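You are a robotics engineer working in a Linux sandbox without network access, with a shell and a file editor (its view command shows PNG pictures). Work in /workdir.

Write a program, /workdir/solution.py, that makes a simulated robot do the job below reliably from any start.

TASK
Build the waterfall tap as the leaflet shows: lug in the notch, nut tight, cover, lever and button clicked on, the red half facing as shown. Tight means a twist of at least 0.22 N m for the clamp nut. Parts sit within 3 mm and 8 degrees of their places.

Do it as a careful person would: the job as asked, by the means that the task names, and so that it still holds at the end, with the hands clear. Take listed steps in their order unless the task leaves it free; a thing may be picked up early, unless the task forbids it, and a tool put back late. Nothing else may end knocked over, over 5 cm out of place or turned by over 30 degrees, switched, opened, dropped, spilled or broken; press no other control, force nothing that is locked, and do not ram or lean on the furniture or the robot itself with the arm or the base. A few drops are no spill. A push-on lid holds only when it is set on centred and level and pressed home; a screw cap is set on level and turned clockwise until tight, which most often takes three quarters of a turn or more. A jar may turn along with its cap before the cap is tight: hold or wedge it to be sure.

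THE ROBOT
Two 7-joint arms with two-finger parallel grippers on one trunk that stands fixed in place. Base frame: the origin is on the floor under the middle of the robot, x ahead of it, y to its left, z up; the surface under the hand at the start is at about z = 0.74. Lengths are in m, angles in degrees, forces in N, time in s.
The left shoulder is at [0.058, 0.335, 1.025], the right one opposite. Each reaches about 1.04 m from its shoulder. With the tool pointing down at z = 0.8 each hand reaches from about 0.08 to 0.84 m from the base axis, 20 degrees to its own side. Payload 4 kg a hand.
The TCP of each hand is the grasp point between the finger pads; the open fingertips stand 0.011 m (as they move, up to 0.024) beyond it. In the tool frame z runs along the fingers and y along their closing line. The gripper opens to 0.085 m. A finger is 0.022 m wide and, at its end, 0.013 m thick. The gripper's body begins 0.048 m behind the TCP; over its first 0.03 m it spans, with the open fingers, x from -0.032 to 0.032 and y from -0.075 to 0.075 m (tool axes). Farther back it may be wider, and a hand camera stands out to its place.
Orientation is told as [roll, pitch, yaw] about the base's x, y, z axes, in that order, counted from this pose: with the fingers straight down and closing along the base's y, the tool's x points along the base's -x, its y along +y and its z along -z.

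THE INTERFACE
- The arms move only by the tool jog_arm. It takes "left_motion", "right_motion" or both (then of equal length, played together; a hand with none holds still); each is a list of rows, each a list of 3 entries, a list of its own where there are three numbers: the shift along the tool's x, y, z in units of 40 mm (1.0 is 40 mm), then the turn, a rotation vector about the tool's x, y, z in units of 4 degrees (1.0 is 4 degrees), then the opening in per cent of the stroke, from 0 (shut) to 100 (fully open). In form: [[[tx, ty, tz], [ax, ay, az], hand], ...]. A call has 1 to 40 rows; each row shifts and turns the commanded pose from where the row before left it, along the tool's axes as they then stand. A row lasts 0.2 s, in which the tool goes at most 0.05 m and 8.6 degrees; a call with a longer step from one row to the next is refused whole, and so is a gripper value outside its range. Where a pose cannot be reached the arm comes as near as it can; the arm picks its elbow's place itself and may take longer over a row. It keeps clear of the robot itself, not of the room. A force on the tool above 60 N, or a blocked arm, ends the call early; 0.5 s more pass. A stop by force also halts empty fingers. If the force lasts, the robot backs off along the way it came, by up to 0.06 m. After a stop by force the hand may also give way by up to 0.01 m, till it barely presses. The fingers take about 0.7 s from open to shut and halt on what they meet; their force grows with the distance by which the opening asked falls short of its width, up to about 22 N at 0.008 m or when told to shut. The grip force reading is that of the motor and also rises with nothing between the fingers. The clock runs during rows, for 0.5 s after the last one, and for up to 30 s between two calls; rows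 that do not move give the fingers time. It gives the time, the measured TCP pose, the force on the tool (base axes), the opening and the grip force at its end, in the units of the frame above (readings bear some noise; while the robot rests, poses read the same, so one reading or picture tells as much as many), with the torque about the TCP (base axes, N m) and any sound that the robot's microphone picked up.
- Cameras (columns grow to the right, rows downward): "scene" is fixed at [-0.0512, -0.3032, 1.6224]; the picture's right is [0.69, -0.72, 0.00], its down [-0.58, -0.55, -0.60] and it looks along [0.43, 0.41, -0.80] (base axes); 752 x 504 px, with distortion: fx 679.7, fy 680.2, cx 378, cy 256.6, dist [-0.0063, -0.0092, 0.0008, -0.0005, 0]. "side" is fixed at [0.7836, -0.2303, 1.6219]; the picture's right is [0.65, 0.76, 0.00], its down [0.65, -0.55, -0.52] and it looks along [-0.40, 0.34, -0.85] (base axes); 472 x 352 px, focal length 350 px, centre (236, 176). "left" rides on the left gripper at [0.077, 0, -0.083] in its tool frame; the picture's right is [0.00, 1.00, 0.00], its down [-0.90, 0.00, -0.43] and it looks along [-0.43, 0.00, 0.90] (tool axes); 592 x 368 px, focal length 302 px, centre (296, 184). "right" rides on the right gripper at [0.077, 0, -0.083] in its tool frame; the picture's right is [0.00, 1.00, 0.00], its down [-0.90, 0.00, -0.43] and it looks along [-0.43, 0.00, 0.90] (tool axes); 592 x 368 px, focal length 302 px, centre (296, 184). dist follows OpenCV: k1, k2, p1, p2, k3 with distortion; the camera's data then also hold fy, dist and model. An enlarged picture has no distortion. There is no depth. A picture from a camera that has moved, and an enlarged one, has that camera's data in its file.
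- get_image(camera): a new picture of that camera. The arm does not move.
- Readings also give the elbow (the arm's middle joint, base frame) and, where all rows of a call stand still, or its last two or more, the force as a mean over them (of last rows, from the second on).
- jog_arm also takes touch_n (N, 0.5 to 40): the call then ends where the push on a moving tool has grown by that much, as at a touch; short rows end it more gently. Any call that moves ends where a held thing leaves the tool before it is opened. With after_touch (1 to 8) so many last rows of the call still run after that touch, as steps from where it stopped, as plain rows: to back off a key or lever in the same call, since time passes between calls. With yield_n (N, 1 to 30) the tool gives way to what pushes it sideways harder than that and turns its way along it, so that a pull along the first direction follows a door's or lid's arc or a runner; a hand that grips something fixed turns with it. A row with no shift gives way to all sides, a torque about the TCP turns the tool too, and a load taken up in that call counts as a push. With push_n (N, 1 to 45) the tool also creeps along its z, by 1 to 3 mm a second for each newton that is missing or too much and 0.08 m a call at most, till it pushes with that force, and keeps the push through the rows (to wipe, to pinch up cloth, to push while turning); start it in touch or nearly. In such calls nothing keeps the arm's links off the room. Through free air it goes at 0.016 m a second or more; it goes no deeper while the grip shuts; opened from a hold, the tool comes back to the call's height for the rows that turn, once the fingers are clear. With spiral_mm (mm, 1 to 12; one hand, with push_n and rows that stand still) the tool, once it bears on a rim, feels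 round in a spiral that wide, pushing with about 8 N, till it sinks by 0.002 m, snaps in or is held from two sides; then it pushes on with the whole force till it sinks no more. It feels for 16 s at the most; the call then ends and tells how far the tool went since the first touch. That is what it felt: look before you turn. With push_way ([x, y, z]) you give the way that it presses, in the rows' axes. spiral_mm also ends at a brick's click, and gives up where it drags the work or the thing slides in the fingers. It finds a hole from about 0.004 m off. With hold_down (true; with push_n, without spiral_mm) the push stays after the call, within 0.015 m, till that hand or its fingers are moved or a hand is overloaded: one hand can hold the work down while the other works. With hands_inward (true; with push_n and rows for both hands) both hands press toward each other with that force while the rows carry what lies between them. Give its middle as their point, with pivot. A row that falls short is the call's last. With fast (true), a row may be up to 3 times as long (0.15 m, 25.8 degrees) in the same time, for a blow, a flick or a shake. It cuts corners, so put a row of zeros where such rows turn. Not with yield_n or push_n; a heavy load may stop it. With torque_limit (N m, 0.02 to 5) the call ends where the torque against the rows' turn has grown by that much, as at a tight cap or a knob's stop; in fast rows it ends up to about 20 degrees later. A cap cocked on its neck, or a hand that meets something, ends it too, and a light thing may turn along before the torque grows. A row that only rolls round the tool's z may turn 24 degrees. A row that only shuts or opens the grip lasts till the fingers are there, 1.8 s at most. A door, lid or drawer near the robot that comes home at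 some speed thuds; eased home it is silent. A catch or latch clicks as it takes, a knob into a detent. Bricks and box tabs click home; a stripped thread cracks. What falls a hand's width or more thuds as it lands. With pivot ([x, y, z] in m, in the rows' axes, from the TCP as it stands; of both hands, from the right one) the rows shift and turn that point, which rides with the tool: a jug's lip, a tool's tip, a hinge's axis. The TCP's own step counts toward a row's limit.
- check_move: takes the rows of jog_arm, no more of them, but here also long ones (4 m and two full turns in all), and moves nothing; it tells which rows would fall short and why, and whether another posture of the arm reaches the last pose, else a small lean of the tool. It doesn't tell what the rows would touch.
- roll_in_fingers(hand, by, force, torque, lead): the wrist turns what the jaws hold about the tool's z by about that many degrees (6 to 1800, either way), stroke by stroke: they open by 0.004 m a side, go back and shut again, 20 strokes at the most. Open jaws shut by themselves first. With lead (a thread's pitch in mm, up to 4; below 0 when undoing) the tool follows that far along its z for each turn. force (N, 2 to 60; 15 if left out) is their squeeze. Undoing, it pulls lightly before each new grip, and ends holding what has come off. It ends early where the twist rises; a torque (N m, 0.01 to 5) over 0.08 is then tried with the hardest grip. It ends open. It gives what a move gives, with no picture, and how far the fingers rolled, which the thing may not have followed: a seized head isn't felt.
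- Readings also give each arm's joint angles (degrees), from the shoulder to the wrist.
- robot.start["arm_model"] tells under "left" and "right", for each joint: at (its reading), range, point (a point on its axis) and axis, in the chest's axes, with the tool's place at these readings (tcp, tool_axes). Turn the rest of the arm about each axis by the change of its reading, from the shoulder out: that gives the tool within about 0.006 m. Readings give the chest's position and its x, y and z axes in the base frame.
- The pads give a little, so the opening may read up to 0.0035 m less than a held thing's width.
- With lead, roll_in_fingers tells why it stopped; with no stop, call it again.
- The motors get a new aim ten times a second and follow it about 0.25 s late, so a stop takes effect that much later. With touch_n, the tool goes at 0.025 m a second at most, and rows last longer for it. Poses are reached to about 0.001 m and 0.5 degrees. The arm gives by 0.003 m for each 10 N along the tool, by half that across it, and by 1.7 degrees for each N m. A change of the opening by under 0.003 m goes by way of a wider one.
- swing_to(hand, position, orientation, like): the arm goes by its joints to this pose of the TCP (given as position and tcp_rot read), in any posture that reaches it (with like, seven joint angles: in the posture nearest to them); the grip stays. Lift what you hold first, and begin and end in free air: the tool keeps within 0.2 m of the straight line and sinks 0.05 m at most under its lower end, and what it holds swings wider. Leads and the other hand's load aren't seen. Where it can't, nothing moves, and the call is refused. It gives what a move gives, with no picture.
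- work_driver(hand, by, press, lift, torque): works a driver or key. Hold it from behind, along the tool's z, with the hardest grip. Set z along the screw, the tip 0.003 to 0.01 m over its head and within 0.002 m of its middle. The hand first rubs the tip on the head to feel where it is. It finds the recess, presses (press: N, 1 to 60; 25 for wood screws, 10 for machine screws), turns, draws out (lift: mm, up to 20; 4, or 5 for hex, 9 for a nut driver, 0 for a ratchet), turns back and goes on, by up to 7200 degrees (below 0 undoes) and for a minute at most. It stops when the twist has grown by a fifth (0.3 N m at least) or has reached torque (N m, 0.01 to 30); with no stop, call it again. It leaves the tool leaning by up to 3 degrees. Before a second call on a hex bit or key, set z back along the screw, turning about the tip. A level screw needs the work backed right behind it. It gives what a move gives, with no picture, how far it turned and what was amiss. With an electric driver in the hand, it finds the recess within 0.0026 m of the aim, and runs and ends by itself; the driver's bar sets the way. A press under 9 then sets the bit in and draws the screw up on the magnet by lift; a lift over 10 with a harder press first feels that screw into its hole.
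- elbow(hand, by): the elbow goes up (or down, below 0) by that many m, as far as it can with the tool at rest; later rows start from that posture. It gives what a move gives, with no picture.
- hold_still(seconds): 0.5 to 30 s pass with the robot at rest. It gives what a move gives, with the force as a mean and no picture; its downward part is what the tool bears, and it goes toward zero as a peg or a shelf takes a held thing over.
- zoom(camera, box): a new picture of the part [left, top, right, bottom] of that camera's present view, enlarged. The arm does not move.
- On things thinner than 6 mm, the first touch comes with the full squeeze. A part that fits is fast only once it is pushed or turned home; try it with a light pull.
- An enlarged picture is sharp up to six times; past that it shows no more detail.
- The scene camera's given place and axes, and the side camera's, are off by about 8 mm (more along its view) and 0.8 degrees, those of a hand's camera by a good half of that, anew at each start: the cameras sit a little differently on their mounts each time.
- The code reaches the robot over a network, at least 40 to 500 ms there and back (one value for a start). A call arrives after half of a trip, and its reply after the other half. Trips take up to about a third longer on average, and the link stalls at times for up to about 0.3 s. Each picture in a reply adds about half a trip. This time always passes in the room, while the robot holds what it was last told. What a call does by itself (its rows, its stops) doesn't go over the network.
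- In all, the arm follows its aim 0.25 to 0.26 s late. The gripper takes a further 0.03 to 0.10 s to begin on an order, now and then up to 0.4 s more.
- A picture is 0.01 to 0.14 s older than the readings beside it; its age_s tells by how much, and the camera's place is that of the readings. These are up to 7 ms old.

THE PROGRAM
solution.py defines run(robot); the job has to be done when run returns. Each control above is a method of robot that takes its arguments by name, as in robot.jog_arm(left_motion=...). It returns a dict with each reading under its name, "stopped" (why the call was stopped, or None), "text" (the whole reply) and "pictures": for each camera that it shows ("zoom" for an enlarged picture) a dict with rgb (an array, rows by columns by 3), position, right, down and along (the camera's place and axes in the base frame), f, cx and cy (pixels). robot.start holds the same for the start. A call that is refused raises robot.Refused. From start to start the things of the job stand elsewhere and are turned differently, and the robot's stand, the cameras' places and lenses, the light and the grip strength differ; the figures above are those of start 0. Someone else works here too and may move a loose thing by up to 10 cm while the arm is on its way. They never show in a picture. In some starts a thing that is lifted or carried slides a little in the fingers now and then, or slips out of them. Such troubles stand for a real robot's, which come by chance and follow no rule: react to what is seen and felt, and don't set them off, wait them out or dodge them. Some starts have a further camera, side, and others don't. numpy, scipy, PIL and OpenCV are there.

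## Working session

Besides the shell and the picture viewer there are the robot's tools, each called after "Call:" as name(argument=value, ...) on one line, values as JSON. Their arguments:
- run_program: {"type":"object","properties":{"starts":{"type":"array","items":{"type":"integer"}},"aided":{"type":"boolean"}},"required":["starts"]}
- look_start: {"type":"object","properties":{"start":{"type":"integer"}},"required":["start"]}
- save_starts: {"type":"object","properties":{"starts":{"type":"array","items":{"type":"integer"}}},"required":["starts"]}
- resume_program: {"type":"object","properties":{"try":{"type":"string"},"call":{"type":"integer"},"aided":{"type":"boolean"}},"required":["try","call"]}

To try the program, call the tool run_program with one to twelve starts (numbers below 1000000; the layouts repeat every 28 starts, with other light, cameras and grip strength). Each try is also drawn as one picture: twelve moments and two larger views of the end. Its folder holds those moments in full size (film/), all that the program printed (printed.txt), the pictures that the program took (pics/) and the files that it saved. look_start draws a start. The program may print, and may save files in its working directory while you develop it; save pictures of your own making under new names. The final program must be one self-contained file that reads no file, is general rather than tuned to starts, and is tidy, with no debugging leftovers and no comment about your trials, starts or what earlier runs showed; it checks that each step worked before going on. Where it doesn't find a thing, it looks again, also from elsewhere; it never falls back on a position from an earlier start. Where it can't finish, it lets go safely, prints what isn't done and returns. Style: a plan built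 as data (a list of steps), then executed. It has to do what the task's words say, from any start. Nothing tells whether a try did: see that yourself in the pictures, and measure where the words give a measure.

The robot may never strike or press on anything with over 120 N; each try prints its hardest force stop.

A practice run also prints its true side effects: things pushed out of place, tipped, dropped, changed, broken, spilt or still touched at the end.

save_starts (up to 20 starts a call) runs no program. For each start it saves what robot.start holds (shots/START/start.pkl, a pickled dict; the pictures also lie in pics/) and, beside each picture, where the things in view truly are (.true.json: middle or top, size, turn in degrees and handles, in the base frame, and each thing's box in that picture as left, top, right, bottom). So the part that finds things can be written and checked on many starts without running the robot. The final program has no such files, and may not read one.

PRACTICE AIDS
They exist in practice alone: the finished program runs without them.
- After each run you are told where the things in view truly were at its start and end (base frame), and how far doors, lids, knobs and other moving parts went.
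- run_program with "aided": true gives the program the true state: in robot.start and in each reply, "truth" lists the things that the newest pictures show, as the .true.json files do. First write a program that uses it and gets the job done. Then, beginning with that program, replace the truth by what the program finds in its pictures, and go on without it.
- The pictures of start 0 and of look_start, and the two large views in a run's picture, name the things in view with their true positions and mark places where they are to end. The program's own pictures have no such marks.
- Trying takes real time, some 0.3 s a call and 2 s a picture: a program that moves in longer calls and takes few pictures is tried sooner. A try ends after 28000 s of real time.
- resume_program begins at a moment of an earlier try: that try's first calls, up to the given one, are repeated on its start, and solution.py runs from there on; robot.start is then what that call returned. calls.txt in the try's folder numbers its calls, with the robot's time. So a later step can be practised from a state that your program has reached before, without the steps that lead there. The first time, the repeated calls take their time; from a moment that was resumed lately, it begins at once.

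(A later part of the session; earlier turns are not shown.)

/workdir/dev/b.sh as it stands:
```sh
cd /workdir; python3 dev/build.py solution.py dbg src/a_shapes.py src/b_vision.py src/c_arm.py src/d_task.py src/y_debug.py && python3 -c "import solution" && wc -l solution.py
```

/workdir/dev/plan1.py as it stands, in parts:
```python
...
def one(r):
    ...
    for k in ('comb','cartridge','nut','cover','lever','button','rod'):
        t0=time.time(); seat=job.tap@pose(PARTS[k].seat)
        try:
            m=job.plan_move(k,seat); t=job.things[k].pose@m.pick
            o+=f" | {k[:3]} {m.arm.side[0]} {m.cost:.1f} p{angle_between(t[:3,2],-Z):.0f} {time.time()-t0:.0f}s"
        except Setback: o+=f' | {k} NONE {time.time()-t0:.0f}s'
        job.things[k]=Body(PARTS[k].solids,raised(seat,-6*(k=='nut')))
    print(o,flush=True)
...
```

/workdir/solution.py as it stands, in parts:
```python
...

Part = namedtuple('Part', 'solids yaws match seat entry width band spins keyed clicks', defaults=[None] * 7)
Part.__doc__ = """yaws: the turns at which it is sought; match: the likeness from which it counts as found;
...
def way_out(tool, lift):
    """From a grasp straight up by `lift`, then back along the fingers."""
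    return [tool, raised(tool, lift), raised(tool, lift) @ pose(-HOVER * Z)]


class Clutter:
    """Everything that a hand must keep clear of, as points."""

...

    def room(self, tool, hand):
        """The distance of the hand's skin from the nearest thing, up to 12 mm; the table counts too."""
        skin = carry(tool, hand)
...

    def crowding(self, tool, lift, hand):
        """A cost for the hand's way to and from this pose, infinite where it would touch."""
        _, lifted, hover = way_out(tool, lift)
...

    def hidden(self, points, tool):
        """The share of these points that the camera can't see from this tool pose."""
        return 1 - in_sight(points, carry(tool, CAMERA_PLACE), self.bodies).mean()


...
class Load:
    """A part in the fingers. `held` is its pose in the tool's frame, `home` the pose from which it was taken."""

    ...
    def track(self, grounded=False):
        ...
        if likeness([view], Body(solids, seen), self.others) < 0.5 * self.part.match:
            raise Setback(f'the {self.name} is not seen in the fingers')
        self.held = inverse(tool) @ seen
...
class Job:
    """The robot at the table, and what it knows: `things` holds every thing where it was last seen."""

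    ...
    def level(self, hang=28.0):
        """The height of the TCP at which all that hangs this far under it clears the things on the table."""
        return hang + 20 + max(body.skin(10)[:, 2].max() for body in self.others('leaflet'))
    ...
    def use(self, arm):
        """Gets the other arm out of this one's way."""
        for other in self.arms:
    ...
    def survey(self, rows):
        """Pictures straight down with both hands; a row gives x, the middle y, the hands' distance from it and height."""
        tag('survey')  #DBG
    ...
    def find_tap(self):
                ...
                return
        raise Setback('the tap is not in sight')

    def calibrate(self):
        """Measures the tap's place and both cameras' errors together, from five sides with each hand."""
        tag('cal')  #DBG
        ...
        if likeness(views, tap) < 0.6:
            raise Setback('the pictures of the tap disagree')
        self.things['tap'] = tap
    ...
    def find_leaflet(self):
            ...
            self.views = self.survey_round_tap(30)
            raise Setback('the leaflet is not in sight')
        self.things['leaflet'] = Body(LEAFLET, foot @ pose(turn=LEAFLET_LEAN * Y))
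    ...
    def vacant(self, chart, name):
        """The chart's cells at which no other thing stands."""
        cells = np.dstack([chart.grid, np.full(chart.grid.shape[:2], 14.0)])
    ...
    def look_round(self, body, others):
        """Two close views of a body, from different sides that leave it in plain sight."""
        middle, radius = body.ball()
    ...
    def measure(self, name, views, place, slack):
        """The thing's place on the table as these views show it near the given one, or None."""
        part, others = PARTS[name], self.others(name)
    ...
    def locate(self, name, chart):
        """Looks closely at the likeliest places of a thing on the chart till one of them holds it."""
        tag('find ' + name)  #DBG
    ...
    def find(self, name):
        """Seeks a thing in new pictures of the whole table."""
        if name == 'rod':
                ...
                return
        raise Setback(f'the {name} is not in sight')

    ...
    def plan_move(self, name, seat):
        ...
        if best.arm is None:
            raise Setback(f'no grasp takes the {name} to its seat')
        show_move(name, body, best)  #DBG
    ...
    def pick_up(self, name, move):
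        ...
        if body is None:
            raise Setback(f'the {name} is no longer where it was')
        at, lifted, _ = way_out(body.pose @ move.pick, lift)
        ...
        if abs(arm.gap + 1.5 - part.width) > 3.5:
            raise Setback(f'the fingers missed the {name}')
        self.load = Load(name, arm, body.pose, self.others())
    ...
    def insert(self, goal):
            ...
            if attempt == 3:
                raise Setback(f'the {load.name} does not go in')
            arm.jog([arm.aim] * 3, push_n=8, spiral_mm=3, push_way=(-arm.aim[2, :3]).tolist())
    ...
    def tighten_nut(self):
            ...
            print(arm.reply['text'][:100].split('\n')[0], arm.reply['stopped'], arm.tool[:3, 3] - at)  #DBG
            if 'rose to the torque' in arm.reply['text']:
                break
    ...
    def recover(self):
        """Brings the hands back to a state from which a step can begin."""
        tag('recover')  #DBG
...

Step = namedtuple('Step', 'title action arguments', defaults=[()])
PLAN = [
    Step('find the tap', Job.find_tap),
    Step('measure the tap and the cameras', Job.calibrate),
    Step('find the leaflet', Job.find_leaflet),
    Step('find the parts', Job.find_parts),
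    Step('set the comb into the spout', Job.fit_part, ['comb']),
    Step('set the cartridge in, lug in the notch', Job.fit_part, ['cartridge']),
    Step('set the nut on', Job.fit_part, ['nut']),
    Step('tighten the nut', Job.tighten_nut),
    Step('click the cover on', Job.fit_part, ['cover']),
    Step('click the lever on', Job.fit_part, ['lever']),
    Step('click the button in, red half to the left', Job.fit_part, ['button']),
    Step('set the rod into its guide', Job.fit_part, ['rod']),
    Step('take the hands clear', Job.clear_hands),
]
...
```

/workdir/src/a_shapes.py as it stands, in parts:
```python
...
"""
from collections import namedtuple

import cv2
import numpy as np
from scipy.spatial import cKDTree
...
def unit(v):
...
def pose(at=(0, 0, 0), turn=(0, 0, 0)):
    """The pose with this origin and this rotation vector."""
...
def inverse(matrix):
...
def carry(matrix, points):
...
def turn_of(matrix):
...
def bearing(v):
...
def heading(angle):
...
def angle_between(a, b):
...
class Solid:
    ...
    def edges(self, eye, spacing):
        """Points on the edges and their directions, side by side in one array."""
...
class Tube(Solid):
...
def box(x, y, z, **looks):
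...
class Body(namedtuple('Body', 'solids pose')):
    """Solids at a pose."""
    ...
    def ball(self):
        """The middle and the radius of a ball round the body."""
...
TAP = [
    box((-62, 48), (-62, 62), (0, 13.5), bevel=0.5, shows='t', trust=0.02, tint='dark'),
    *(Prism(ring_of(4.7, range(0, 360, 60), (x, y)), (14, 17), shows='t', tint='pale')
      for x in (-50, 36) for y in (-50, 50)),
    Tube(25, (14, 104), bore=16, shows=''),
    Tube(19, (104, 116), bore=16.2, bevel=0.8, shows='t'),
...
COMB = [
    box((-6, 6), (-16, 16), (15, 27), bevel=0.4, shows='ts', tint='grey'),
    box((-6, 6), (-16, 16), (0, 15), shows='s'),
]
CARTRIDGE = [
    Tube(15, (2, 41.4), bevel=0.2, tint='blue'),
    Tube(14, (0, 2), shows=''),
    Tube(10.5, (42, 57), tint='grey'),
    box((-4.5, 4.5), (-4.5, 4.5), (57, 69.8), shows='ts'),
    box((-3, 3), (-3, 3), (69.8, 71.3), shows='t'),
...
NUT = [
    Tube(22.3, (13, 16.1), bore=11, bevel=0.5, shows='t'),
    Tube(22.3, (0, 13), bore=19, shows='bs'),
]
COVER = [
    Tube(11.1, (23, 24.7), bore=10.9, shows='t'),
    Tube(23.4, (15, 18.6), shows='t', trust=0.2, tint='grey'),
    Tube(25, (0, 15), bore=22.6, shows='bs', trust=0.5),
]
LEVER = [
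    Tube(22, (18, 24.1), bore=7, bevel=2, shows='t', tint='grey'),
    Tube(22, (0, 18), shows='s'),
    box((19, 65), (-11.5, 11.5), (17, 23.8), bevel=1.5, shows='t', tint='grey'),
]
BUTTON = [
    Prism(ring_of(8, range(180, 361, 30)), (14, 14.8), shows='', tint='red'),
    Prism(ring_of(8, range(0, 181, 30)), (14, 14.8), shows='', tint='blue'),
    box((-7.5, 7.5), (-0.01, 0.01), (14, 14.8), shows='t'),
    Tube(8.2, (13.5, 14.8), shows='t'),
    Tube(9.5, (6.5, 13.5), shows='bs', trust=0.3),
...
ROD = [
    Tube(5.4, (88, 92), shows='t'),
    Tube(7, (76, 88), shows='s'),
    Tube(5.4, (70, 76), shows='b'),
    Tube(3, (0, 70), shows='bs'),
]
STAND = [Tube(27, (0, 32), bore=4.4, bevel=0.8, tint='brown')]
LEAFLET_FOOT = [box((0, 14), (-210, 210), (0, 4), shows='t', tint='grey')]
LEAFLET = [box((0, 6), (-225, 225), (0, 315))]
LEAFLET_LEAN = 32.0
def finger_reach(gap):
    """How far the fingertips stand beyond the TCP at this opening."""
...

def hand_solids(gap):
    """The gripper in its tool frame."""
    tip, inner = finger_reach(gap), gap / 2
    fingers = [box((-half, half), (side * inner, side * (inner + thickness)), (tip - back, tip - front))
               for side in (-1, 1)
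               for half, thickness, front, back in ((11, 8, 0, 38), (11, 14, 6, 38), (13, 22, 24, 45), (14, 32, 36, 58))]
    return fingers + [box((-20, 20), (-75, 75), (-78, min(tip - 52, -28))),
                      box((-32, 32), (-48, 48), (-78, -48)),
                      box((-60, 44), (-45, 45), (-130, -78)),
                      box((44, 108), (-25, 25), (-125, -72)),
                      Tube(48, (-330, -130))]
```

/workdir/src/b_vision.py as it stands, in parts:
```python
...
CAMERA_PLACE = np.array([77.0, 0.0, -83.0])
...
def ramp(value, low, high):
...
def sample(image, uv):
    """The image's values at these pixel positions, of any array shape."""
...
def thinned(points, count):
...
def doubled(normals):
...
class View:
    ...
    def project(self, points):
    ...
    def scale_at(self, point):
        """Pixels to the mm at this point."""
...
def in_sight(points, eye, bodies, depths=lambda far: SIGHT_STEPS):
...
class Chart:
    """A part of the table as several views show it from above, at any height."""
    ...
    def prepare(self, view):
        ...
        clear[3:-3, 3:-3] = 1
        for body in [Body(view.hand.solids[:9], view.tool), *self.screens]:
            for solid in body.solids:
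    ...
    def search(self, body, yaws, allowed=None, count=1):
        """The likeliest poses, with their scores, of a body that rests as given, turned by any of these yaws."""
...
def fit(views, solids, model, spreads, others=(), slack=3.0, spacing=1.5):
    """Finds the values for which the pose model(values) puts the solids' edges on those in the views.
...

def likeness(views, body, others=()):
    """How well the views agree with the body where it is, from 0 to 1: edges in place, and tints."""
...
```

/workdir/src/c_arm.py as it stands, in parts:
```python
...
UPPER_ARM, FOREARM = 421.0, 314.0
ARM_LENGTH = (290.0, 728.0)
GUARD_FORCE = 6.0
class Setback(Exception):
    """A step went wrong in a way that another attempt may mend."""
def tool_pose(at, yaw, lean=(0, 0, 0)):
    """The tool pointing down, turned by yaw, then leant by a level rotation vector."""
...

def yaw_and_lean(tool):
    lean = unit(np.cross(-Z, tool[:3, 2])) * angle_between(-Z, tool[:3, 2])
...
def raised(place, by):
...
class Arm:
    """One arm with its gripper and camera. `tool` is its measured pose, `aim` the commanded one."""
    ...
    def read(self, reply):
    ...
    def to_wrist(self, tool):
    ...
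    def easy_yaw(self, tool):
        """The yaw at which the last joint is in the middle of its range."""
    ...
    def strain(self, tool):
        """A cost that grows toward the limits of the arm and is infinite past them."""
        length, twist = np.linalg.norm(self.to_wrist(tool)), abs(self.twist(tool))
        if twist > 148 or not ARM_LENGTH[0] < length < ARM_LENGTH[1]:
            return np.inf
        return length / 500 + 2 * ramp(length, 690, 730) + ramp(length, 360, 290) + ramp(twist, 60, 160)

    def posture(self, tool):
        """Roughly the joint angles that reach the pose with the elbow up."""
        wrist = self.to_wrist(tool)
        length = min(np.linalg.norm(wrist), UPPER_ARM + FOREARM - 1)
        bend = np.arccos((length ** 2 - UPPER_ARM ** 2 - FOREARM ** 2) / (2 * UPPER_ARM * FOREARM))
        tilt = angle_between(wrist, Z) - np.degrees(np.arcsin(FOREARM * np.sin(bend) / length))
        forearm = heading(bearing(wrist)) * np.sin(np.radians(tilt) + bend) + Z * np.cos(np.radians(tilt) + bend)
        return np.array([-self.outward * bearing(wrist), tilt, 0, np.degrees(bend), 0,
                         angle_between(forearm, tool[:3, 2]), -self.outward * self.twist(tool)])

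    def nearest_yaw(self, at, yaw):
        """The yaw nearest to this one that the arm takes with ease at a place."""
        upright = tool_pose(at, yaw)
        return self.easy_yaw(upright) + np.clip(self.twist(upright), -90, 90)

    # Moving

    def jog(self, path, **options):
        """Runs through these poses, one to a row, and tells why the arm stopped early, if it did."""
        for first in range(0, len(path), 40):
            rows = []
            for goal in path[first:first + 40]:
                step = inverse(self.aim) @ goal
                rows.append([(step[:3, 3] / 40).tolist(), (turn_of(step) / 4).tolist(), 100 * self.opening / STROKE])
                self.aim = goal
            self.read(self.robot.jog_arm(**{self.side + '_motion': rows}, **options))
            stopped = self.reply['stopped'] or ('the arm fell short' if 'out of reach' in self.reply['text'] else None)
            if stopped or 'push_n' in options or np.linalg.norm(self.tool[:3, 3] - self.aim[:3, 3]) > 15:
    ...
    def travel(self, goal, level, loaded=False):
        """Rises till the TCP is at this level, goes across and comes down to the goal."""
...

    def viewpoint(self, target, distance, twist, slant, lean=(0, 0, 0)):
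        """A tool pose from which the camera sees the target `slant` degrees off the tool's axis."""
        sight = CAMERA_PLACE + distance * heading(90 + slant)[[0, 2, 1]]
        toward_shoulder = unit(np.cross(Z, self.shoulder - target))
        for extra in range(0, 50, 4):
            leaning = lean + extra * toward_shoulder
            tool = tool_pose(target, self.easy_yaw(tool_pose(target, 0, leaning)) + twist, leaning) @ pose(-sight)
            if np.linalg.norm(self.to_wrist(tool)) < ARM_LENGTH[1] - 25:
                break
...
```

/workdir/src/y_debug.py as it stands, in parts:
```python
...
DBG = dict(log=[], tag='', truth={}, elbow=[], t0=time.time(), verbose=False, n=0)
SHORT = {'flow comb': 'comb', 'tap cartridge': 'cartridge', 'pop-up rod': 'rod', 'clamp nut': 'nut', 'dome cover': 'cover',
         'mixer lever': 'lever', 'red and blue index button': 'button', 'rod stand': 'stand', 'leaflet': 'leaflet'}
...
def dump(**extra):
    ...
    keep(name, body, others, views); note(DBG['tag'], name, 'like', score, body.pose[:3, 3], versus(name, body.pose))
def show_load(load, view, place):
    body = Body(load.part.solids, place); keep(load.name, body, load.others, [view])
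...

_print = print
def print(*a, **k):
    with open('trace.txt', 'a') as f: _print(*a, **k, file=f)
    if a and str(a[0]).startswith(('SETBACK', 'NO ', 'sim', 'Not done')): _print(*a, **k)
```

View /workdir/start0/pics/000_scene.png

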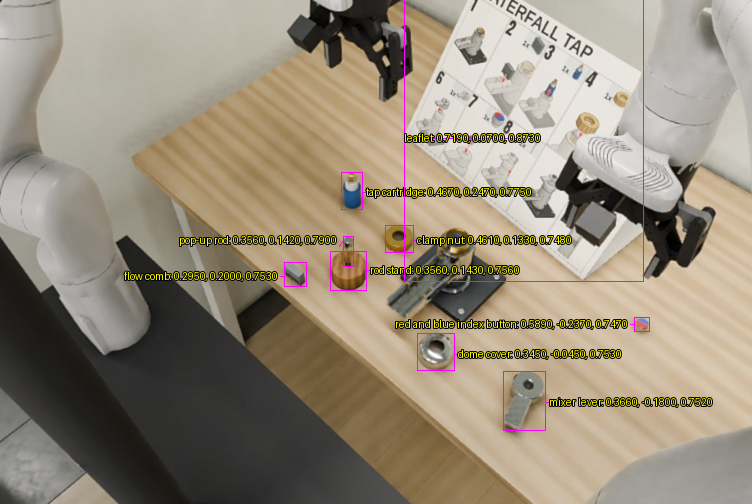

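```bash
cd /workdir; cp -r src src_v1; python3 - <<'E'
import re
p='src/a_shapes.py'; s=open(p).read()
old=s[s.index("def hand_solids"):]
new='''def hand_solids(gap):
    """The gripper in its tool frame: the fingers and the palm, then the wrist, the camera and the arm's end."""
    tip, inner = finger_reach(gap), gap / 2
    fingers = [box((-half, half), (side * inner, side * (inner + thickness)), (tip - back, tip - front))
               for side in (-1, 1)
               for half, thickness, front, back in ((11, 8, 0, 38), (11, 14, 6, 38), (13, 22, 24, 45), (14, 32, 36, 58))]
    knuckles = [box((-20, 20), (side * max(inner - 3, 1), side * 75), (-78, min(tip - 52, -28))) for side in (-1, 1)]
    return fingers + knuckles + [box((-32, 32), (-48, 48), (-78, -48)),
                                 box((-60, 44), (-45, 45), (-130, -78)),
                                 box((44, 108), (-25, 25), (-125, -72)),
                                 Tube(48, (-330, -130))]
'''
s=s.replace(old,new)
s=s.replace("""    box((-6, 6), (-16, 16), (15, 27), bevel=0.4, shows='ts', tint='grey'),
    box((-6, 6), (-16, 16), (0, 15), shows='s'),""","""    box((-6, 6), (-16, 16), (15, 27), bevel=0.4, tint='grey'),
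    box((-6, 6), (-16, 16), (0, 15), shows='bs'),""")
open(p,'w').write(s)

p='src/b_vision.py'; s=open(p).read()
s=s.replace("view.hand.solids[:9]","view.hand.solids[:10]")
s=s.replace('''def likeness(''','''def scan(views, solids, places, others=()):
    """How well the solids' edges agree with the views at each of these poses, which lie near the first."""
    places, total, count = np.array(places), 0, 0
    for view in views:
        points, _, normals, _ = view.edges(Body(solids, places[0]), others, 1.2)
        if len(points):
            field = cv2.GaussianBlur(view.field, (0, 0), 0.35 * view.scale_at(places[0, :3, 3]))
            uv = view.project(points @ places[:, :3, :3].transpose(0, 2, 1) + places[:, None, :3, 3])
            total, count = total + (sample(field, uv) * doubled(normals)).sum((1, 2)), count + len(points)
    return total / max(count, 1) + np.zeros(len(places))


def likeness(''')
open(p,'w').write(s)

p='src/c_arm.py'; s=open(p).read()
s=s.replace('''        if twist > 148 or not ARM_LENGTH[0] < length < ARM_LENGTH[1]:
            return np.inf
        return length / 500 + 2 * ramp(length, 690, 730) + ramp(length, 360, 290) + ramp(twist, 60, 160)

    def posture(self, tool):
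        """Roughly the joint angles that reach the pose with the elbow up."""
        wrist = self.to_wrist(tool)
        length = min(np.linalg.norm(wrist), UPPER_ARM + FOREARM - 1)
        bend = np.arccos((length ** 2 - UPPER_ARM ** 2 - FOREARM ** 2) / (2 * UPPER_ARM * FOREARM))
        tilt = angle_between(wrist, Z) - np.degrees(np.arcsin(FOREARM * np.sin(bend) / length))
        forearm = heading(bearing(wrist)) * np.sin(np.radians(tilt) + bend) + Z * np.cos(np.radians(tilt) + bend)
        return np.array([-self.outward * bearing(wrist), tilt, 0, np.degrees(bend), 0,
                         angle_between(forearm, tool[:3, 2]), -self.outward * self.twist(tool)])
''','''        if twist > 148 or not ARM_LENGTH[0] < length < ARM_LENGTH[1]:
            return np.inf
        flex = angle_between(self.to_wrist(tool) - self.to_elbow(tool), tool[:3, 2])
        if flex > 112:
            return np.inf
        return length / 500 + 2 * ramp(length, 690, 730) + ramp(length, 360, 290) + ramp(twist, 60, 160) + ramp(flex, 100, 115)

    def to_elbow(self, tool):
        """From the shoulder to the elbow, when that is up."""
        wrist = self.to_wrist(tool)
        length = np.linalg.norm(wrist)
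        spread = np.arccos(min(1.0, (length ** 2 + UPPER_ARM ** 2 - FOREARM ** 2) / (2 * length * UPPER_ARM)))
        return UPPER_ARM * (np.cos(spread) * unit(wrist) + np.sin(spread) * unit(Z - unit(wrist) * unit(wrist)[2]))

    def posture(self, tool):
        """Roughly the joint angles that reach the pose with the elbow up."""
        wrist, elbow = self.to_wrist(tool), self.to_elbow(tool)
        tilt = bearing([elbow[2], elbow @ heading(bearing(wrist))])
        return np.array([-self.outward * bearing(wrist), tilt, 0, angle_between(elbow, wrist - elbow), 0,
                         angle_between(wrist - elbow, tool[:3, 2]), -self.outward * self.twist(tool)])

    def bones(self, tool):
        """Points along the arm at this pose, from the TCP to the elbow."""
        wrist = self.shoulder + self.to_wrist(tool)
        return np.vstack([np.linspace(wrist, end, 7) for end in (tool[:3, 3], self.shoulder + self.to_elbow(tool))])

    def nearness(self, tool, bones):
        """A cost for coming near the other arm's bones, infinite where the arms might meet."""
        apart = np.linalg.norm(self.bones(tool)[:, None] - bones, axis=2).min()
        return np.inf if apart < 170 else 2 * ramp(apart, 240, 170)
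''')
s=s.replace('''    def viewpoint(self, target, distance, twist, slant, lean=(0, 0, 0)):
        """A tool pose from which the camera sees the target `slant` degrees off the tool's axis."""
        sight = CAMERA_PLACE + distance * heading(90 + slant)[[0, 2, 1]]
        toward_shoulder = unit(np.cross(Z, self.shoulder - target))
        for extra in range(0, 50, 4):
            leaning = lean + extra * toward_shoulder
            tool = tool_pose(target, self.easy_yaw(tool_pose(target, 0, leaning)) + twist, leaning) @ pose(-sight)
''','''    def viewpoint(self, target, distance, twist, slant, lean=(0, 0, 0)):
        """A pose for looking at the target, leant toward the shoulder as far as the arm's length asks."""
        toward_shoulder = unit(np.cross(Z, self.shoulder - target))
        for extra in range(0, 50, 4):
            leaning = lean + extra * toward_shoulder
            tool = sighting(target, distance, self.easy_yaw(tool_pose(target, 0, leaning)) + twist, slant, leaning)
''')
s=s.replace('''def yaw_and_lean(''','''def sighting(target, distance, yaw, slant, lean):
    """The tool pose from which the camera sees the target `slant` degrees off the tool's axis."""
    return tool_pose(target, yaw, lean) @ pose(-CAMERA_PLACE - distance * heading(90 + slant)[[0, 2, 1]])


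def yaw_and_lean(''')
open(p,'w').write(s)
E
cat > src/d_task.py <<'E'


# ---------------------------------------------------------------- the parts and how to hold them

Hold = namedtuple('Hold', 'width band spins')
Hold.__doc__ = """The fingers shut to `width` on a band of heights, at any of these turns about the part's z."""
Seat = namedtuple('Seat', 'pose entry keyed clicks', defaults=[False, False])
Seat.__doc__ = """A place for a part, which first meets it `entry` higher; a keyed part must face as the seat does."""
Part = namedtuple('Part', 'solids yaws match seat holds', defaults=[None, ()])
Part.__doc__ = """A thing is sought at its `yaws` and counts as found from a likeness of `match`."""
Move = namedtuple('Move', 'cost arm hold opening pick seat')

ALL_ROUND = range(0, 360, 15)
PARTS = {
    'nut': Part(NUT, [0], 0.76, Seat(pose(111 * Z), 10), [Hold(44.6, (4, 15), ALL_ROUND)]),
    'lever': Part(LEVER, range(0, 360, 6), 0.46, Seat(pose(133 * Z), 15, keyed=True, clicks=True),
                  [Hold(44, (5, 22), (0, 25, 155, 180, 205, 335))]),
    'stand': Part(STAND, [0], 0.5),
    'cover': Part(COVER, [0], 0.48, Seat(pose(104 * Z), 18, clicks=True), [Hold(50, (4, 16), ALL_ROUND)]),
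    'cartridge': Part(CARTRIDGE, range(0, 360, 12), 0.48, Seat(pose(76 * Z), 40, keyed=True), [Hold(21, (44, 57), ALL_ROUND)]),
    'button': Part(BUTTON, range(0, 360, 12), 0.44, Seat(pose(151 * Z), 6, keyed=True, clicks=True), [Hold(19, (7, 14), ALL_ROUND)]),
    'comb': Part(COMB, range(0, 180, 10), 0.46, Seat(pose((75, 0, 62)), 14),
                 [Hold(12, (16, 27), (90, 270)), Hold(32, (16.5, 27), (0, 180))]),
    'rod': Part(ROD, [0], 0.3, Seat(pose((-42, 0, 14)), 39), [Hold(14, (77, 90), ALL_ROUND)]),
}
ROD_IN_STAND = pose(4 * Z)
PAD_HALF_WIDTH = 11.0
FINGER_PLAYS = (16.0, 8.0)
HOVER = 70.0


def grasps(hold):
    """Tool poses on a part, closing along its y, with their costs."""
    for pitch in (0, 12, -12, 24, -24, 32, -32, 42, -42):
        side = np.sign(pitch)
        corner = (side * PAD_HALF_WIDTH, 0, finger_reach(hold.width))
        for shift in (0, 6, -6):
            across = shift - side * PAD_HALF_WIDTH * np.cos(np.radians(2 * pitch))
            grasp = tool_pose((across, 0, hold.band[0]), 0, -pitch * Y) @ pose(np.negative(corner))
            bare = max(-across * side * np.tan(np.radians(abs(pitch))), across * side / np.tan(np.radians(abs(pitch) + 1)))
            if np.ptp(hold.band) - bare > 4:
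                yield abs(pitch) / 10 + abs(shift) / 4 + bare / 4 + 0.3 * (pitch > 0), grasp


def way_out(tool, lift):
    """From a grasp straight up by `lift`, then back along the fingers."""
    return [tool, raised(tool, lift), raised(tool, lift) @ pose(-HOVER * Z)]


def hand_skin(gap):
    solids = hand_solids(gap)
    return np.vstack([Body(solids[:10], pose()).skin(4), Body(solids[10:], pose()).skin(10)])


class Clutter:
    """Everything that a hand must keep clear of, as points."""

    def __init__(self, bodies):
        self.bodies = bodies
        skins = [body.skin(12 if body.solids is LEAFLET else 4) for body in bodies]
        self.tree = cKDTree(np.vstack(skins))
        self.owners = np.repeat(np.arange(len(bodies)), [len(skin) for skin in skins])

    def room(self, tool, hand):
        """The distance of the hand's skin from the nearest thing, up to 12 mm; the table counts too."""
        skin = carry(tool, hand)
        far, nearest = self.tree.query(skin, distance_upper_bound=14)
        near = far < min(14, far.min() + 4)
        return min(12, skin[:, 2].min(), *(self.bodies[i].distance(skin[near]).min() for i in set(self.owners[nearest[near]])))

    def crowding(self, tool, lift, hand):
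        """A cost for the hand's way to and from this pose, infinite where it would touch."""
        _, lifted, hover = way_out(tool, lift)
        way = [raised(tool, 6), lifted, lifted @ pose(-HOVER / 3 * Z), lifted @ pose(-HOVER / 1.5 * Z), hover]
        if self.room(tool, hand) < 0.7:
            return np.inf
        room = min(self.room(place, hand) for place in way)
        return np.inf if room < 2.5 else 4 * ramp(room, 6.5, 2.5) ** 2 + ramp(room, 12, 6)

    def hidden(self, points, tool):
        """The share of these points that the camera can't see from this tool pose."""
        return 1 - in_sight(points, carry(tool, CAMERA_PLACE), self.bodies).mean()


class Load:
    """A part in the fingers. `held` is its pose in the tool's frame, `home` the pose from which it was taken."""

    def __init__(self, name, move, home):
        self.name, self.move, self.home = name, move, home
        self.held = inverse(move.arm.tool) @ home

    @property
    def place(self):
        return self.move.arm.tool @ self.held

    @property
    def body(self):
        return Body(PARTS[self.name].solids, self.place)

    def track(self, views, others):
        """Measures how the part lies in the fingers, in which it may slide down and the rod may swing."""
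        solids, tool, place = PARTS[self.name].solids, self.move.arm.tool, self.place
        pinch = pose(carry(place, np.mean(self.move.hold.band) * Z))
        swings = self.name == 'rod'

        def model(values):
            shift, turn = tool[:3, :2] @ values[:2] + values[2] * Z, tool[:3, :2] @ values[3:]
            return pose(shift) @ pinch @ pose(turn=turn) @ inverse(pinch) @ place

        grid = np.array(list(product([0], both_ways(1.5, 0.5), np.r_[0:-10:-0.6, 0.6:4:0.6], [0], both_ways(8 * swings, 0.5))))
        scores = scan(views, solids, [model(values) for values in grid], others)
        start = grid[np.argmax(scores - 0.002 * np.abs(grid).sum(1))]
        spreads = (0.5, 1, 1, 1.5, 1.5) if swings else (0.5, 1, 1, 0.1, 0.1)
        seen = fit(views, solids, lambda values: model(start + values), spreads, others, slack=0.5, spacing=0.8)
        show_load(self, views, seen, others, start)  #DBG
        if likeness(views, Body(solids, seen), others) < 0.5 * PARTS[self.name].match:
            raise Setback(f'the {self.name} is not seen in the fingers')
        self.held = inverse(tool) @ seen


def both_ways(most, step):
    """Steps from -most to most, zero first."""
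    return sorted(np.arange(-most, most + step / 2, step), key=abs)


# ---------------------------------------------------------------- the job

class Job:
    """The robot at the table, and what it knows: `things` holds every thing where it was last seen."""

    def __init__(self, robot):
        self.robot = robot
        self.arms = [Arm(robot, side) for side in ('left', 'right')]
        self.things, self.fitted, self.parked = {}, set(), set()
        self.views, self.load = [], None

    @property
    def tap(self):
        return self.things['tap'].pose

    def others(self, name=None):
        return [body for key, body in self.things.items() if key != name]

    def level(self, hang=28.0):
        """The height of the TCP at which all that hangs this far under it clears the things on the table."""
        return hang + 20 + max(body.skin(10)[:, 2].max() for body in self.others('leaflet'))

    # Keeping the arms apart

    def partner(self, arm):
        return self.arms[arm is self.arms[0]]

    def parking(self, arm):
        at = np.array([260, min(self.tap[1, 3], 0) + 310 * arm.outward, 300])
        return tool_pose(at, arm.nearest_yaw(at, yaw_and_lean(arm.aim)[0]))

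    def park(self, arm):
        if arm not in self.parked:
            arm.travel(self.parking(arm), 260)
            self.parked.add(arm)

    def clear_hands(self):
        for arm in sorted(self.arms, key=lambda arm: arm.tool[2, 3]):
            self.park(arm)

    def use(self, arm):
        """Gets the other arm out of this one's way."""
        self.park(self.partner(arm))
        self.parked.discard(arm)
        return arm

    def efforts(self, arm, ways):
        """For each way, a list of poses, what it costs the arm while the other one is parked."""
        bones = self.partner(arm).bones(self.parking(self.partner(arm)))
        strains = [max(map(arm.strain, way)) for way in ways]
        return np.array([strain + arm.nearness(way[-1], bones) if strain < np.inf else strain for strain, way in zip(strains, ways)])

    # Finding things

    def survey(self, rows):
        """Pictures straight down with both hands; a row gives x, the middle y, the hands' distance from it and height."""
        tag('survey')  #DBG
        self.parked.clear()
        views = []
        for x, y, spread, height in rows:
            for arm in sorted(self.arms, key=lambda arm: arm.outward * (arm.tool[1, 3] - y)):
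                at = np.array([x, y + spread * arm.outward, 0])
                arm.travel(sighting(at, height, 180, 25.5, -22 * Y), 230)
                views.append(arm.look())
        return views

    def survey_round_tap(self, offset=0.0):
        x, y = self.tap[:2, 3]
        return self.survey([(x + 80 + offset, y, 170 + 2 * offset, 390), (x - 90 + offset, y, 170 + 2 * offset, 350)])

    def find_tap(self):
        for row in ((490, 0, 160, 460), (600, 0, 200, 440), (400, 0, 200, 440)):
            self.views = self.survey([row])
            score, place = max((Chart([view], (525, 0), (275, 300), 135, 3.0).search(Body(TAP, pose()), range(150, 211, 6))[0]
                                for view in self.views), key=lambda found: found[0])
            note('tap', score, place)  #DBG
            if score > 0.17:
                self.things['tap'] = Body(TAP, place)
                self.views += self.survey_round_tap()
                return
        raise Setback('the tap is not in sight')

    def calibrate(self):
        """Measures the tap's place and both cameras' errors together, from five sides with each hand."""
        tag('cal')  #DBG
        target, views = carry(self.tap, (-5, 0, 35)), []
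        for arm in self.arms:
            side = unit((self.use(arm).shoulder - target) * [1, 1, 0])
            for distance, twist, slant, toward, aside in CALIBRATION_VIEWS:
                lean = toward * np.cross(Z, side) + aside * side
                arm.travel(arm.viewpoint(target, distance, twist * arm.outward, slant, lean), 190)
                views.append(arm.look(target, 85))

        def model(values):
            self.arms[0].mount[:], self.arms[1].mount[:] = values[4:10], values[10:]
            return pose(values[:3]) @ self.tap @ pose(turn=values[3] * Z)

        tap = Body(TAP, fit(views, TAP, model, [20, 20, 1, 5] + 2 * [8, 8, 8, 1, 1, 1], slack=16, spacing=1.2))
        note('cal', np.array([likeness([view], tap) for view in views]), tap.pose, self.arms[0].mount, self.arms[1].mount)  #DBG
        if likeness(views, tap) < 0.6:
            raise Setback('the pictures of the tap disagree')
        self.things['tap'] = tap

    def chart(self, views, middle, span, margin, cell):
        return Chart(views, middle, span, margin, cell, [Body(TAP[5:], self.tap)])

    def find_leaflet(self):
        chart = self.chart(self.views, carry(self.tap, (-210, 0, 0)), (140, 220), 220, 3.0)
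        (score, foot), = chart.search(Body(LEAFLET_FOOT, pose()), np.arange(-30, 31, 1.5))
        note('leaflet', score, foot)  #DBG
        if score < 0.1:
            self.views = self.survey_round_tap(30)
            raise Setback('the leaflet is not in sight')
        self.things['leaflet'] = Body(LEAFLET, foot @ pose(turn=LEAFLET_LEAN * Y))

    def table_chart(self, views):
        return self.chart(views, self.tap[:3, 3], (260, 440), 80, 2.0)

    def vacant(self, chart, name):
        """The chart's cells at which no other thing stands."""
        cells = np.dstack([chart.grid, np.full(chart.grid.shape[:2], 14.0)])
        free = np.min([body.distance(cells) for body in self.others(name)], axis=0) > 5
        behind = carry(inverse(self.things['leaflet'].pose), cells)
        return free & ((behind[..., 0] < 0) | (np.abs(behind[..., 1]) > 225))

    def look_round(self, body, others):
        """Two close views of a body, from different sides that leave it in plain sight."""
        middle, radius = body.ball()
        clutter, choices = Clutter(others), []
        for arm in self.arms:
            tools = [arm.viewpoint(middle, 260, twist, 18) for twist in range(-140, 141, 20)]
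            choices.append((self.efforts(arm, [[tool] for tool in tools]) + 0.08 * (arm in self.parked), tools, arm))
        costs, tools, arm = min(choices, key=lambda choice: np.sort(choice[0])[:8].mean())
        hand = hand_skin(self.use(arm).gap)
        costs += [6 * clutter.hidden(body.skin(6), tool) + 12 - clutter.room(tool, hand) for tool in tools]
        views = []
        for _ in range(2 if np.isfinite(costs).any() else 0):
            best = tools[np.argmin(costs + [abs(arm.twist(tool) - arm.twist(arm.aim)) / 300 for tool in tools])]
            arm.travel(best, self.level())
            views.append(arm.look(middle, radius + 16))
            costs += [3 * ramp(angle_between(tool[:3, 0], best[:3, 0]), 130, 0) for tool in tools]
        return views

    def measure(self, name, views, place, slack):
        """The thing's place on the table as these views show it near the given one, or None."""
        part, others = PARTS[name], self.others(name)
        if name == 'rod':
            model, spreads = lambda v: place @ pose([*v[:2], 15], [*v[2:], 0]) @ pose(-15 * Z), (0.7, 0.7, 3, 3)
        else:
            model, spreads = lambda v: pose([*v[:2], 0]) @ place @ pose(turn=v[2] * Z), (3, 3, 8 if len(part.yaws) > 1 else 0.01)
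        body = Body(part.solids, fit(views, part.solids, model, spreads, others, slack, spacing=1.0))
        score = likeness(views, body, others)
        show_measure(name, views, body, others, score)  #DBG
        return body if score > part.match else None

    def locate(self, name, chart):
        """Looks closely at the likeliest places of a thing on the chart till one of them holds it."""
        tag('find ' + name)  #DBG
        part = PARTS[name]
        upright = Body(part.solids, pose())
        for _, guess in chart.search(upright, part.yaws, self.vacant(chart, name), count=3):
            views = self.look_round(Body(part.solids, guess), self.others(name))
            if not views:
                continue
            (_, guess), = self.chart(views, guess[:3, 3], 12, 80, 0.8).search(upright, part.yaws)
            body = self.measure(name, views, guess, 2.0)
            if body:
                self.things[name] = body
                if name == 'stand' and 'rod' not in self.fitted:
                    rod = Body(ROD, body.pose @ ROD_IN_STAND)
                    self.things['rod'] = self.measure('rod', views, rod.pose, 5.0) or rod
                return True
        return False

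    def find(self, name):
        """Seeks a thing in new pictures of the whole table."""
        if name == 'rod':
            self.things.pop('stand', None)
        for offset in (0, 40, -30):
            if self.locate('stand' if name == 'rod' else name, self.table_chart(self.survey_round_tap(offset))):
                return
        raise Setback(f'the {name} is not in sight')

    def find_parts(self):
        chart = self.table_chart(self.views)
        for name in PARTS:
            if name not in self.things and not self.locate(name, chart):
                self.find(name)

    # Moving parts

    def seat_of(self, name):
        seat = PARTS[name].seat
        return seat._replace(pose=self.tap @ seat.pose)

    def plan_move(self, name, seat):
        """The best arm and grasp with which to take a part from where it is to a seat, or None."""
        body, clutter = self.things[name], Clutter(self.others(name))
        skin = thinned(body.skin(4), 40)

        def costs(tools, lift, hand, watched):
            efforts = np.array([self.efforts(arm, [way_out(tool, lift) for tool in tools]) for arm in self.arms])
            for i in np.flatnonzero(np.isfinite(efforts).any(0)):
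                efforts[:, i] += clutter.crowding(tools[i], lift, hand)
                if watched and np.isfinite(efforts[:, i]).any():
                    efforts[:, i] += 6 * clutter.hidden(skin, way_out(tools[i], lift)[-1])
            return efforts

        options = [(cost + rank + (FINGER_PLAYS[0] - play) / 4, hold, hold.width + play, grasp)
                   for rank, hold in enumerate(PARTS[name].holds) for cost, grasp in grasps(hold) for play in FINGER_PLAYS]
        best = None
        for cost, hold, opening, grasp in sorted(options, key=lambda option: option[0]):
            if best and cost + 2.5 > best.cost:
                break
            spins, hand = [pose(turn=spin * Z) for spin in hold.spins], hand_skin(opening)
            taking = costs([body.pose @ spin @ grasp for spin in spins], self.lift(name), hand, True)
            if np.isinf(taking).all():
                continue
            putting = costs([seat.pose @ spin @ grasp for spin in spins], seat.entry, hand, False)
            pairs = np.where(np.eye(len(spins)), 0, np.inf) if seat.keyed else 0
            total = cost + taking[:, :, None] + putting[:, None, :] + pairs
            a, i, j = np.unravel_index(total.argmin(), total.shape)
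            if total[a, i, j] < (best.cost if best else np.inf):
                turned = seat._replace(pose=seat.pose @ spins[j] @ inverse(spins[i]))
                best = Move(total[a, i, j], self.arms[a], hold, opening, spins[i] @ grasp, turned)
        show_move(name, body, best)  #DBG
        return best

    @staticmethod
    def lift(name):
        return 36.0 if name == 'rod' else 16.0

    def pick_up(self, name, move):
        tag('pick ' + name)  #DBG
        arm, lift = self.use(move.arm), self.lift(name)
        arm.opening = move.opening
        arm.travel(way_out(self.things[name].pose @ move.pick, lift)[-1], self.level())
        expected = self.things.pop(name)
        middle, radius = expected.ball()
        body = self.measure(name, [arm.look(middle, radius + 10)], expected.pose, 4.0)
        if body is None:
            raise Setback(f'the {name} is no longer where it was')
        at, lifted, _ = way_out(body.pose @ move.pick, lift)
        arm.move(lifted, stride=5.0, touch_n=GUARD_FORCE)
        arm.settle(at, finger_reach(move.hold.width) * Z)
        arm.set_opening(0)
        if abs(arm.gap + 1.5 - move.hold.width) > 3.5:
            raise Setback(f'the fingers missed the {name}')
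        self.load = Load(name, move, body.pose)
        _, lifted, hover = way_out(arm.aim, lift)
        arm.move(lifted, stride=4.0)
        arm.move(hover, stride=15.0)

    def post_witness(self):
        """Brings the free hand's camera to where it sees the load from the side; gives the arms that see it."""
        holder, body = self.load.move.arm, self.load.body
        arm, middle = self.partner(holder), body.ball()[0]
        clutter = Clutter(self.others() + [Body(hand_solids(holder.gap), holder.tool)])
        hand, skin, bones = hand_skin(arm.gap), thinned(body.skin(4), 60), holder.bones(holder.tool)

        def cost(tool):
            effort = arm.strain(tool) + arm.nearness(tool, bones)
            if effort == np.inf or clutter.room(tool, hand) < 12:
                return np.inf
            return effort + 4 * clutter.hidden(skin, tool) + abs(tool[:3, 0] @ holder.tool[:3, 0]) + 2 * abs(tool[2, 2])

        best = min((sighting(middle, distance, side + 180, 22, lean * np.cross(Z, heading(side)))
                    for side in arm.outward * np.arange(45, 166, 15) for lean in (22, 32) for distance in (360, 430)), key=cost)
        note('  witness', cost(best), bearing(best[:3, 0]), angle_between(best[:3, 2], -Z), best[:3, 3], arm.twist(best))  #DBG
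        if cost(best) == np.inf:
            return [holder]
        self.parked.discard(arm)
        arm.travel(best, 260)
        return [holder, arm]

    def watch(self, arms, body):
        middle, radius = body.ball()
        return [arm.look(middle, radius + 10) for arm in arms]

    def track_load(self, arms):
        holder = self.load.move.arm
        self.load.track(self.watch(arms, self.load.body), self.others() + [Body(hand_solids(holder.gap)[:11], holder.tool)][:len(arms) - 1])

    def insert(self, seat):
        """Carries the load over a seat and feels it home; gives the arms that see it there."""
        load = self.load
        arm, goal = load.move.arm, seat.pose
        tag('insert ' + load.name)  #DBG
        level = self.level(max(28.0, arm.tool[2, 3] - load.place[2, 3]))
        arm.travel(raised(goal, seat.entry + 15) @ inverse(load.held), level, loaded=True)
        watchers = self.post_witness()
        arm.clicked = False

        def is_home():
            miss = load.place[:3, 3] - goal[:3, 3]
            show_insert(load, goal)  #DBG
            return miss[2] < (3.5 if seat.clicks else 2.0) and np.linalg.norm(miss[:2]) < 3

        for _ in range(3):
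            self.track_load(watchers)
            arm.settle(raised(goal, seat.entry + 3) @ inverse(load.held), load.held[:3, 3])
            if load.name == 'rod':
                self.track_load(watchers)
                arm.settle(raised(goal, seat.entry + 3) @ inverse(load.held), load.held[:3, 3])
            for feel in range(1 if load.name == 'rod' else 3):
                if feel:
                    arm.jog([arm.aim] * 3, push_n=8, spiral_mm=3, push_way=(-arm.aim[2, :3]).tolist())
                arm.lower(load.place[2, 3] - goal[2, 3] + 4, 4.0)
                self.track_load(watchers)
                if is_home() and (not seat.clicks or self.press_home(arm)):
                    return watchers
            arm.move(raised(arm.aim, goal[2, 3] + seat.entry + 12 - load.place[2, 3]), stride=4.0)
        raise Setback(f'the {load.name} does not go in')

    @staticmethod
    def press_home(arm):
        """Presses on the load till it has clicked, and tells whether it has."""
        for force in (8.0, 14.0):
            arm.lower(10, force, stride=1.0)
            if arm.clicked:
                break
        return arm.clicked

    def let_go(self, lift):
        move, self.load = self.load.move, None
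        move.arm.set_opening(move.opening)
        move.arm.move(*way_out(move.arm.aim, lift)[1:], stride=15.0)

    def inspect(self, name, seat, watchers):
        """Checks in the pictures that a part sits on its seat."""
        tag('seated ' + name)  #DBG
        part, others = PARTS[name], self.others(name)
        views = self.watch(watchers, Body(part.solids, seat.pose))
        places = [raised(seat.pose, by) for by in np.r_[0:seat.entry + 3:0.5, -0.5:-3:-0.5]]
        start = places[scan(views, part.solids, places, others).argmax()]
        spreads = (0.5, 0.5, 1, *[3 if name == 'rod' else 0.3] * 2, 3 if seat.keyed else 0.01)
        body = Body(part.solids, fit(views, part.solids, lambda v: start @ pose(v[:3], v[3:]), spreads, others, 1.5, 1.0))
        show_seated(name, views, body, others, seat.pose)  #DBG
        self.things[name] = Body(part.solids, seat.pose)

    def fit_part(self, name):
        if name not in self.things:
            self.find(name)
        move = self.plan_move(name, self.seat_of(name))
        if move is None:
            raise Setback(f'no grasp takes the {name} to its seat')
        self.pick_up(name, move)
        watchers = self.insert(move.seat)
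        self.let_go(move.seat.entry)
        self.inspect(name, move.seat, watchers)
        self.fitted.add(name)

    def tighten_nut(self):
        tag('tighten')  #DBG
        nut, hold = self.things['nut'], PARTS['nut'].holds[0]
        at = carry(nut.pose, (hold.band[0] + finger_reach(hold.width)) * Z)
        arm = self.use(min(self.arms, key=lambda a: np.linalg.norm(a.shoulder - at) + 40 * (a in self.parked)))
        tool = tool_pose(at, arm.easy_yaw(tool_pose(at, 0)))
        arm.opening = hold.width + FINGER_PLAYS[0]
        arm.travel(raised(tool, 30), self.level())
        arm.settle(tool, 20 * Z)
        for _ in range(4):
            arm.read(self.robot.roll_in_fingers(hand=arm.side, by=1800, force=22, torque=0.3, lead=1.5))
            print(arm.reply['text'][:100].split('\n')[0], arm.reply['stopped'], arm.tool[:3, 3] - at)  #DBG
            if 'rose to the torque' in arm.reply['text']:
                break
        arm.aim, arm.opening = arm.tool, arm.gap
        arm.move(raised(arm.aim, 70), stride=15.0)
        self.things['nut'] = Body(NUT, raised(nut.pose, -6))

    def put_back(self):
        load = self.load
        arm = load.move.arm
        self.use(arm).travel(raised(load.home, 45) @ inverse(load.held), self.level(arm.tool[2, 3] - load.place[2, 3]), loaded=True)
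        arm.settle(raised(load.home, 32) @ inverse(load.held), load.held[:3, 3])
        arm.lower(40, 4.0)

    def recover(self):
        """Brings the hands back to a state from which a step can begin."""
        tag('recover')  #DBG
        if self.load and self.load.move.arm.gap > self.load.move.hold.width - 5:
            with suppress(Setback):
                self.put_back()
        self.load = None
        for arm in self.arms:
            if arm not in self.parked and arm.tool[2, 3] < 230:
                with suppress(Setback):
                    arm.set_opening(max(arm.gap + FINGER_PLAYS[1], 20))
                    arm.move(raised(arm.aim, 16), raised(arm.aim, 16) @ pose(-40 * Z), stride=10.0)


CALIBRATION_VIEWS = [(270, -125, 17, 0, 0), (300, -60, 20, 22, 12), (390, 0, 14, 0, 0), (290, 60, 28, 0, -16), (260, 125, 17, 0, 0)]

Step = namedtuple('Step', 'title action arguments', defaults=[()])
PLAN = [
    Step('find the tap', Job.find_tap),
    Step('measure the tap and the cameras', Job.calibrate),
    Step('find the leaflet', Job.find_leaflet),
    Step('find the parts', Job.find_parts),
    Step('set the comb into the spout', Job.fit_part, ['comb']),
    Step('set the cartridge in, lug in the notch', Job.fit_part, ['cartridge']),
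    Step('set the nut on', Job.fit_part, ['nut']),
    Step('tighten the nut', Job.tighten_nut),
    Step('click the cover on', Job.fit_part, ['cover']),
    Step('click the lever on', Job.fit_part, ['lever']),
    Step('click the button in, red half to the left', Job.fit_part, ['button']),
    Step('set the rod into its guide', Job.fit_part, ['rod']),
    Step('take the hands clear', Job.clear_hands),
]
ATTEMPTS = 5


def perform(job, step):
    """Does one step, trying again after a setback, and tells whether it worked."""
    for _ in range(ATTEMPTS):
        try:
            step.action(job, *step.arguments)
            return True
        except Setback as setback:
            print(f'Could not {step.title}: {setback}')
            job.recover()
            if 'not in sight' in str(setback) or 'no grasp' in str(setback): break  #DBG
    return False


def run(robot):
    job = Job(robot)
    DBG['job'] = job  #DBG
    for number, step in enumerate(PLAN):
        if not perform(job, step):
            print('Not done:', '; '.join(left.title for left in PLAN[number:]))
            return
E
python3 - <<'E'
p='/workdir/src/a_shapes.py'; s=open(p).read()
s=s.replace("from collections import namedtuple\n","from collections import namedtuple\nfrom contextlib import suppress\nfrom itertools import product\n")
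open(p,'w').write(s)
p='/workdir/src/y_debug.py'; s=open(p).read()
a=s.index("def show_load"); b=s.index("_print = print")
s=s[:a]+'''def show_load(load, views, place, others, start):
    body = Body(PARTS[load.name].solids, place); keep(load.name, body, others, views); arm = load.move.arm
    for l in DBG['log'][-len(views):]: l['prior'] = load.place; l['holder'] = (arm.tool.copy(), arm.gap); l['things'] = {k: b.pose for k, b in DBG['job'].things.items()}; l['band'] = load.move.hold.band
    d = inverse(arm.tool) @ place; ref = load.held
    true = carry(inverse(arm.tool), truth_of(load.name)[:3, 3]).round(1) if load.name in DBG['truth'] else ''
    note('  load', load.name, 'like', np.array([likeness([view], body, others) for view in views]), 'gap', round(arm.gap, 1), 'scan', start[[1, 2, 4]], 'shift', (d[:3, 3] - ref[:3, 3]).round(1), 'turn', turn_of(d @ inverse(ref)).round(1), 'true', true, versus(load.name, place))
def show_move(name, body, move):
    if move is None: return note('plan', name, None)
    t = body.pose @ move.pick; g = move.seat.pose @ move.pick; a = move.arm
    note('plan', name, a.side, 'cost', move.cost, 'open', move.opening, 'pitch', angle_between(t[:3, 2], -Z), 'twists', round(a.twist(t)), round(a.twist(g)), 'len', round(np.linalg.norm(a.to_wrist(t))), round(np.linalg.norm(a.to_wrist(g))))
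def show_insert(load, goal):
    note('  insert', load.name, 'off', load.place[:3, 3] - goal[:3, 3], 'click', load.move.arm.clicked)
def show_seated(name, views, body, others, goal):
    keep(name, body, others, views)
    for l in DBG['log'][-len(views):]: l['prior'] = goal; l['things'] = {k: b.pose for k, b in DBG['job'].things.items()}
    note('  seated', name, 'like', np.array([likeness([v], body, others) for v in views]), 'fit', body.pose[:3, 3] - goal[:3, 3], turn_of(inverse(goal) @ body.pose), 'goal vs truth', versus(name, goal))
_run = run
def run(robot):
    import traceback
    try: _run(robot)
    except Exception as e:
        print(traceback.format_exc()); print('CRASH', repr(e)[:200])
    job = DBG['job']; dump(things={k: b.pose for k, b in job.things.items()}, mounts={a.side: a.mount for a in job.arms})

'''+s[b:]
s=s.replace("('SETBACK', 'NO ', 'sim', 'Not done')): _print(*a, **k)","('Could not', 'CRASH', 'sim', 'Not done')): _print(' '.join(map(str, a))[:150])")
open(p,'w').write(s)
p='/workdir/dev/plan1.py'; s=open(p).read()
s=s.replace("seat=job.tap@pose(PARTS[k].seat)","seat=job.seat_of(k)").replace("m=job.plan_move(k,seat); t=","m=job.plan_move(k,seat)\n            if m is None: raise Setback\n            t=").replace("raised(seat,","raised(seat.pose,").replace("{m.cost:.1f} p","{m.cost:.1f} o{m.opening-m.hold.width:.0f} p").replace(" {time.time()-t0:.0f}s\"","\"")
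open(p,'w').write(s)
E
sh dev/b.sh; export OMP_NUM_THREADS=1 OPENBLAS_NUM_THREADS=1; time python3 dev/plan1.py
```

```text
1412 solution.py
real	2m10.413s
user	4m13.337s
sys	0m0.587s
```

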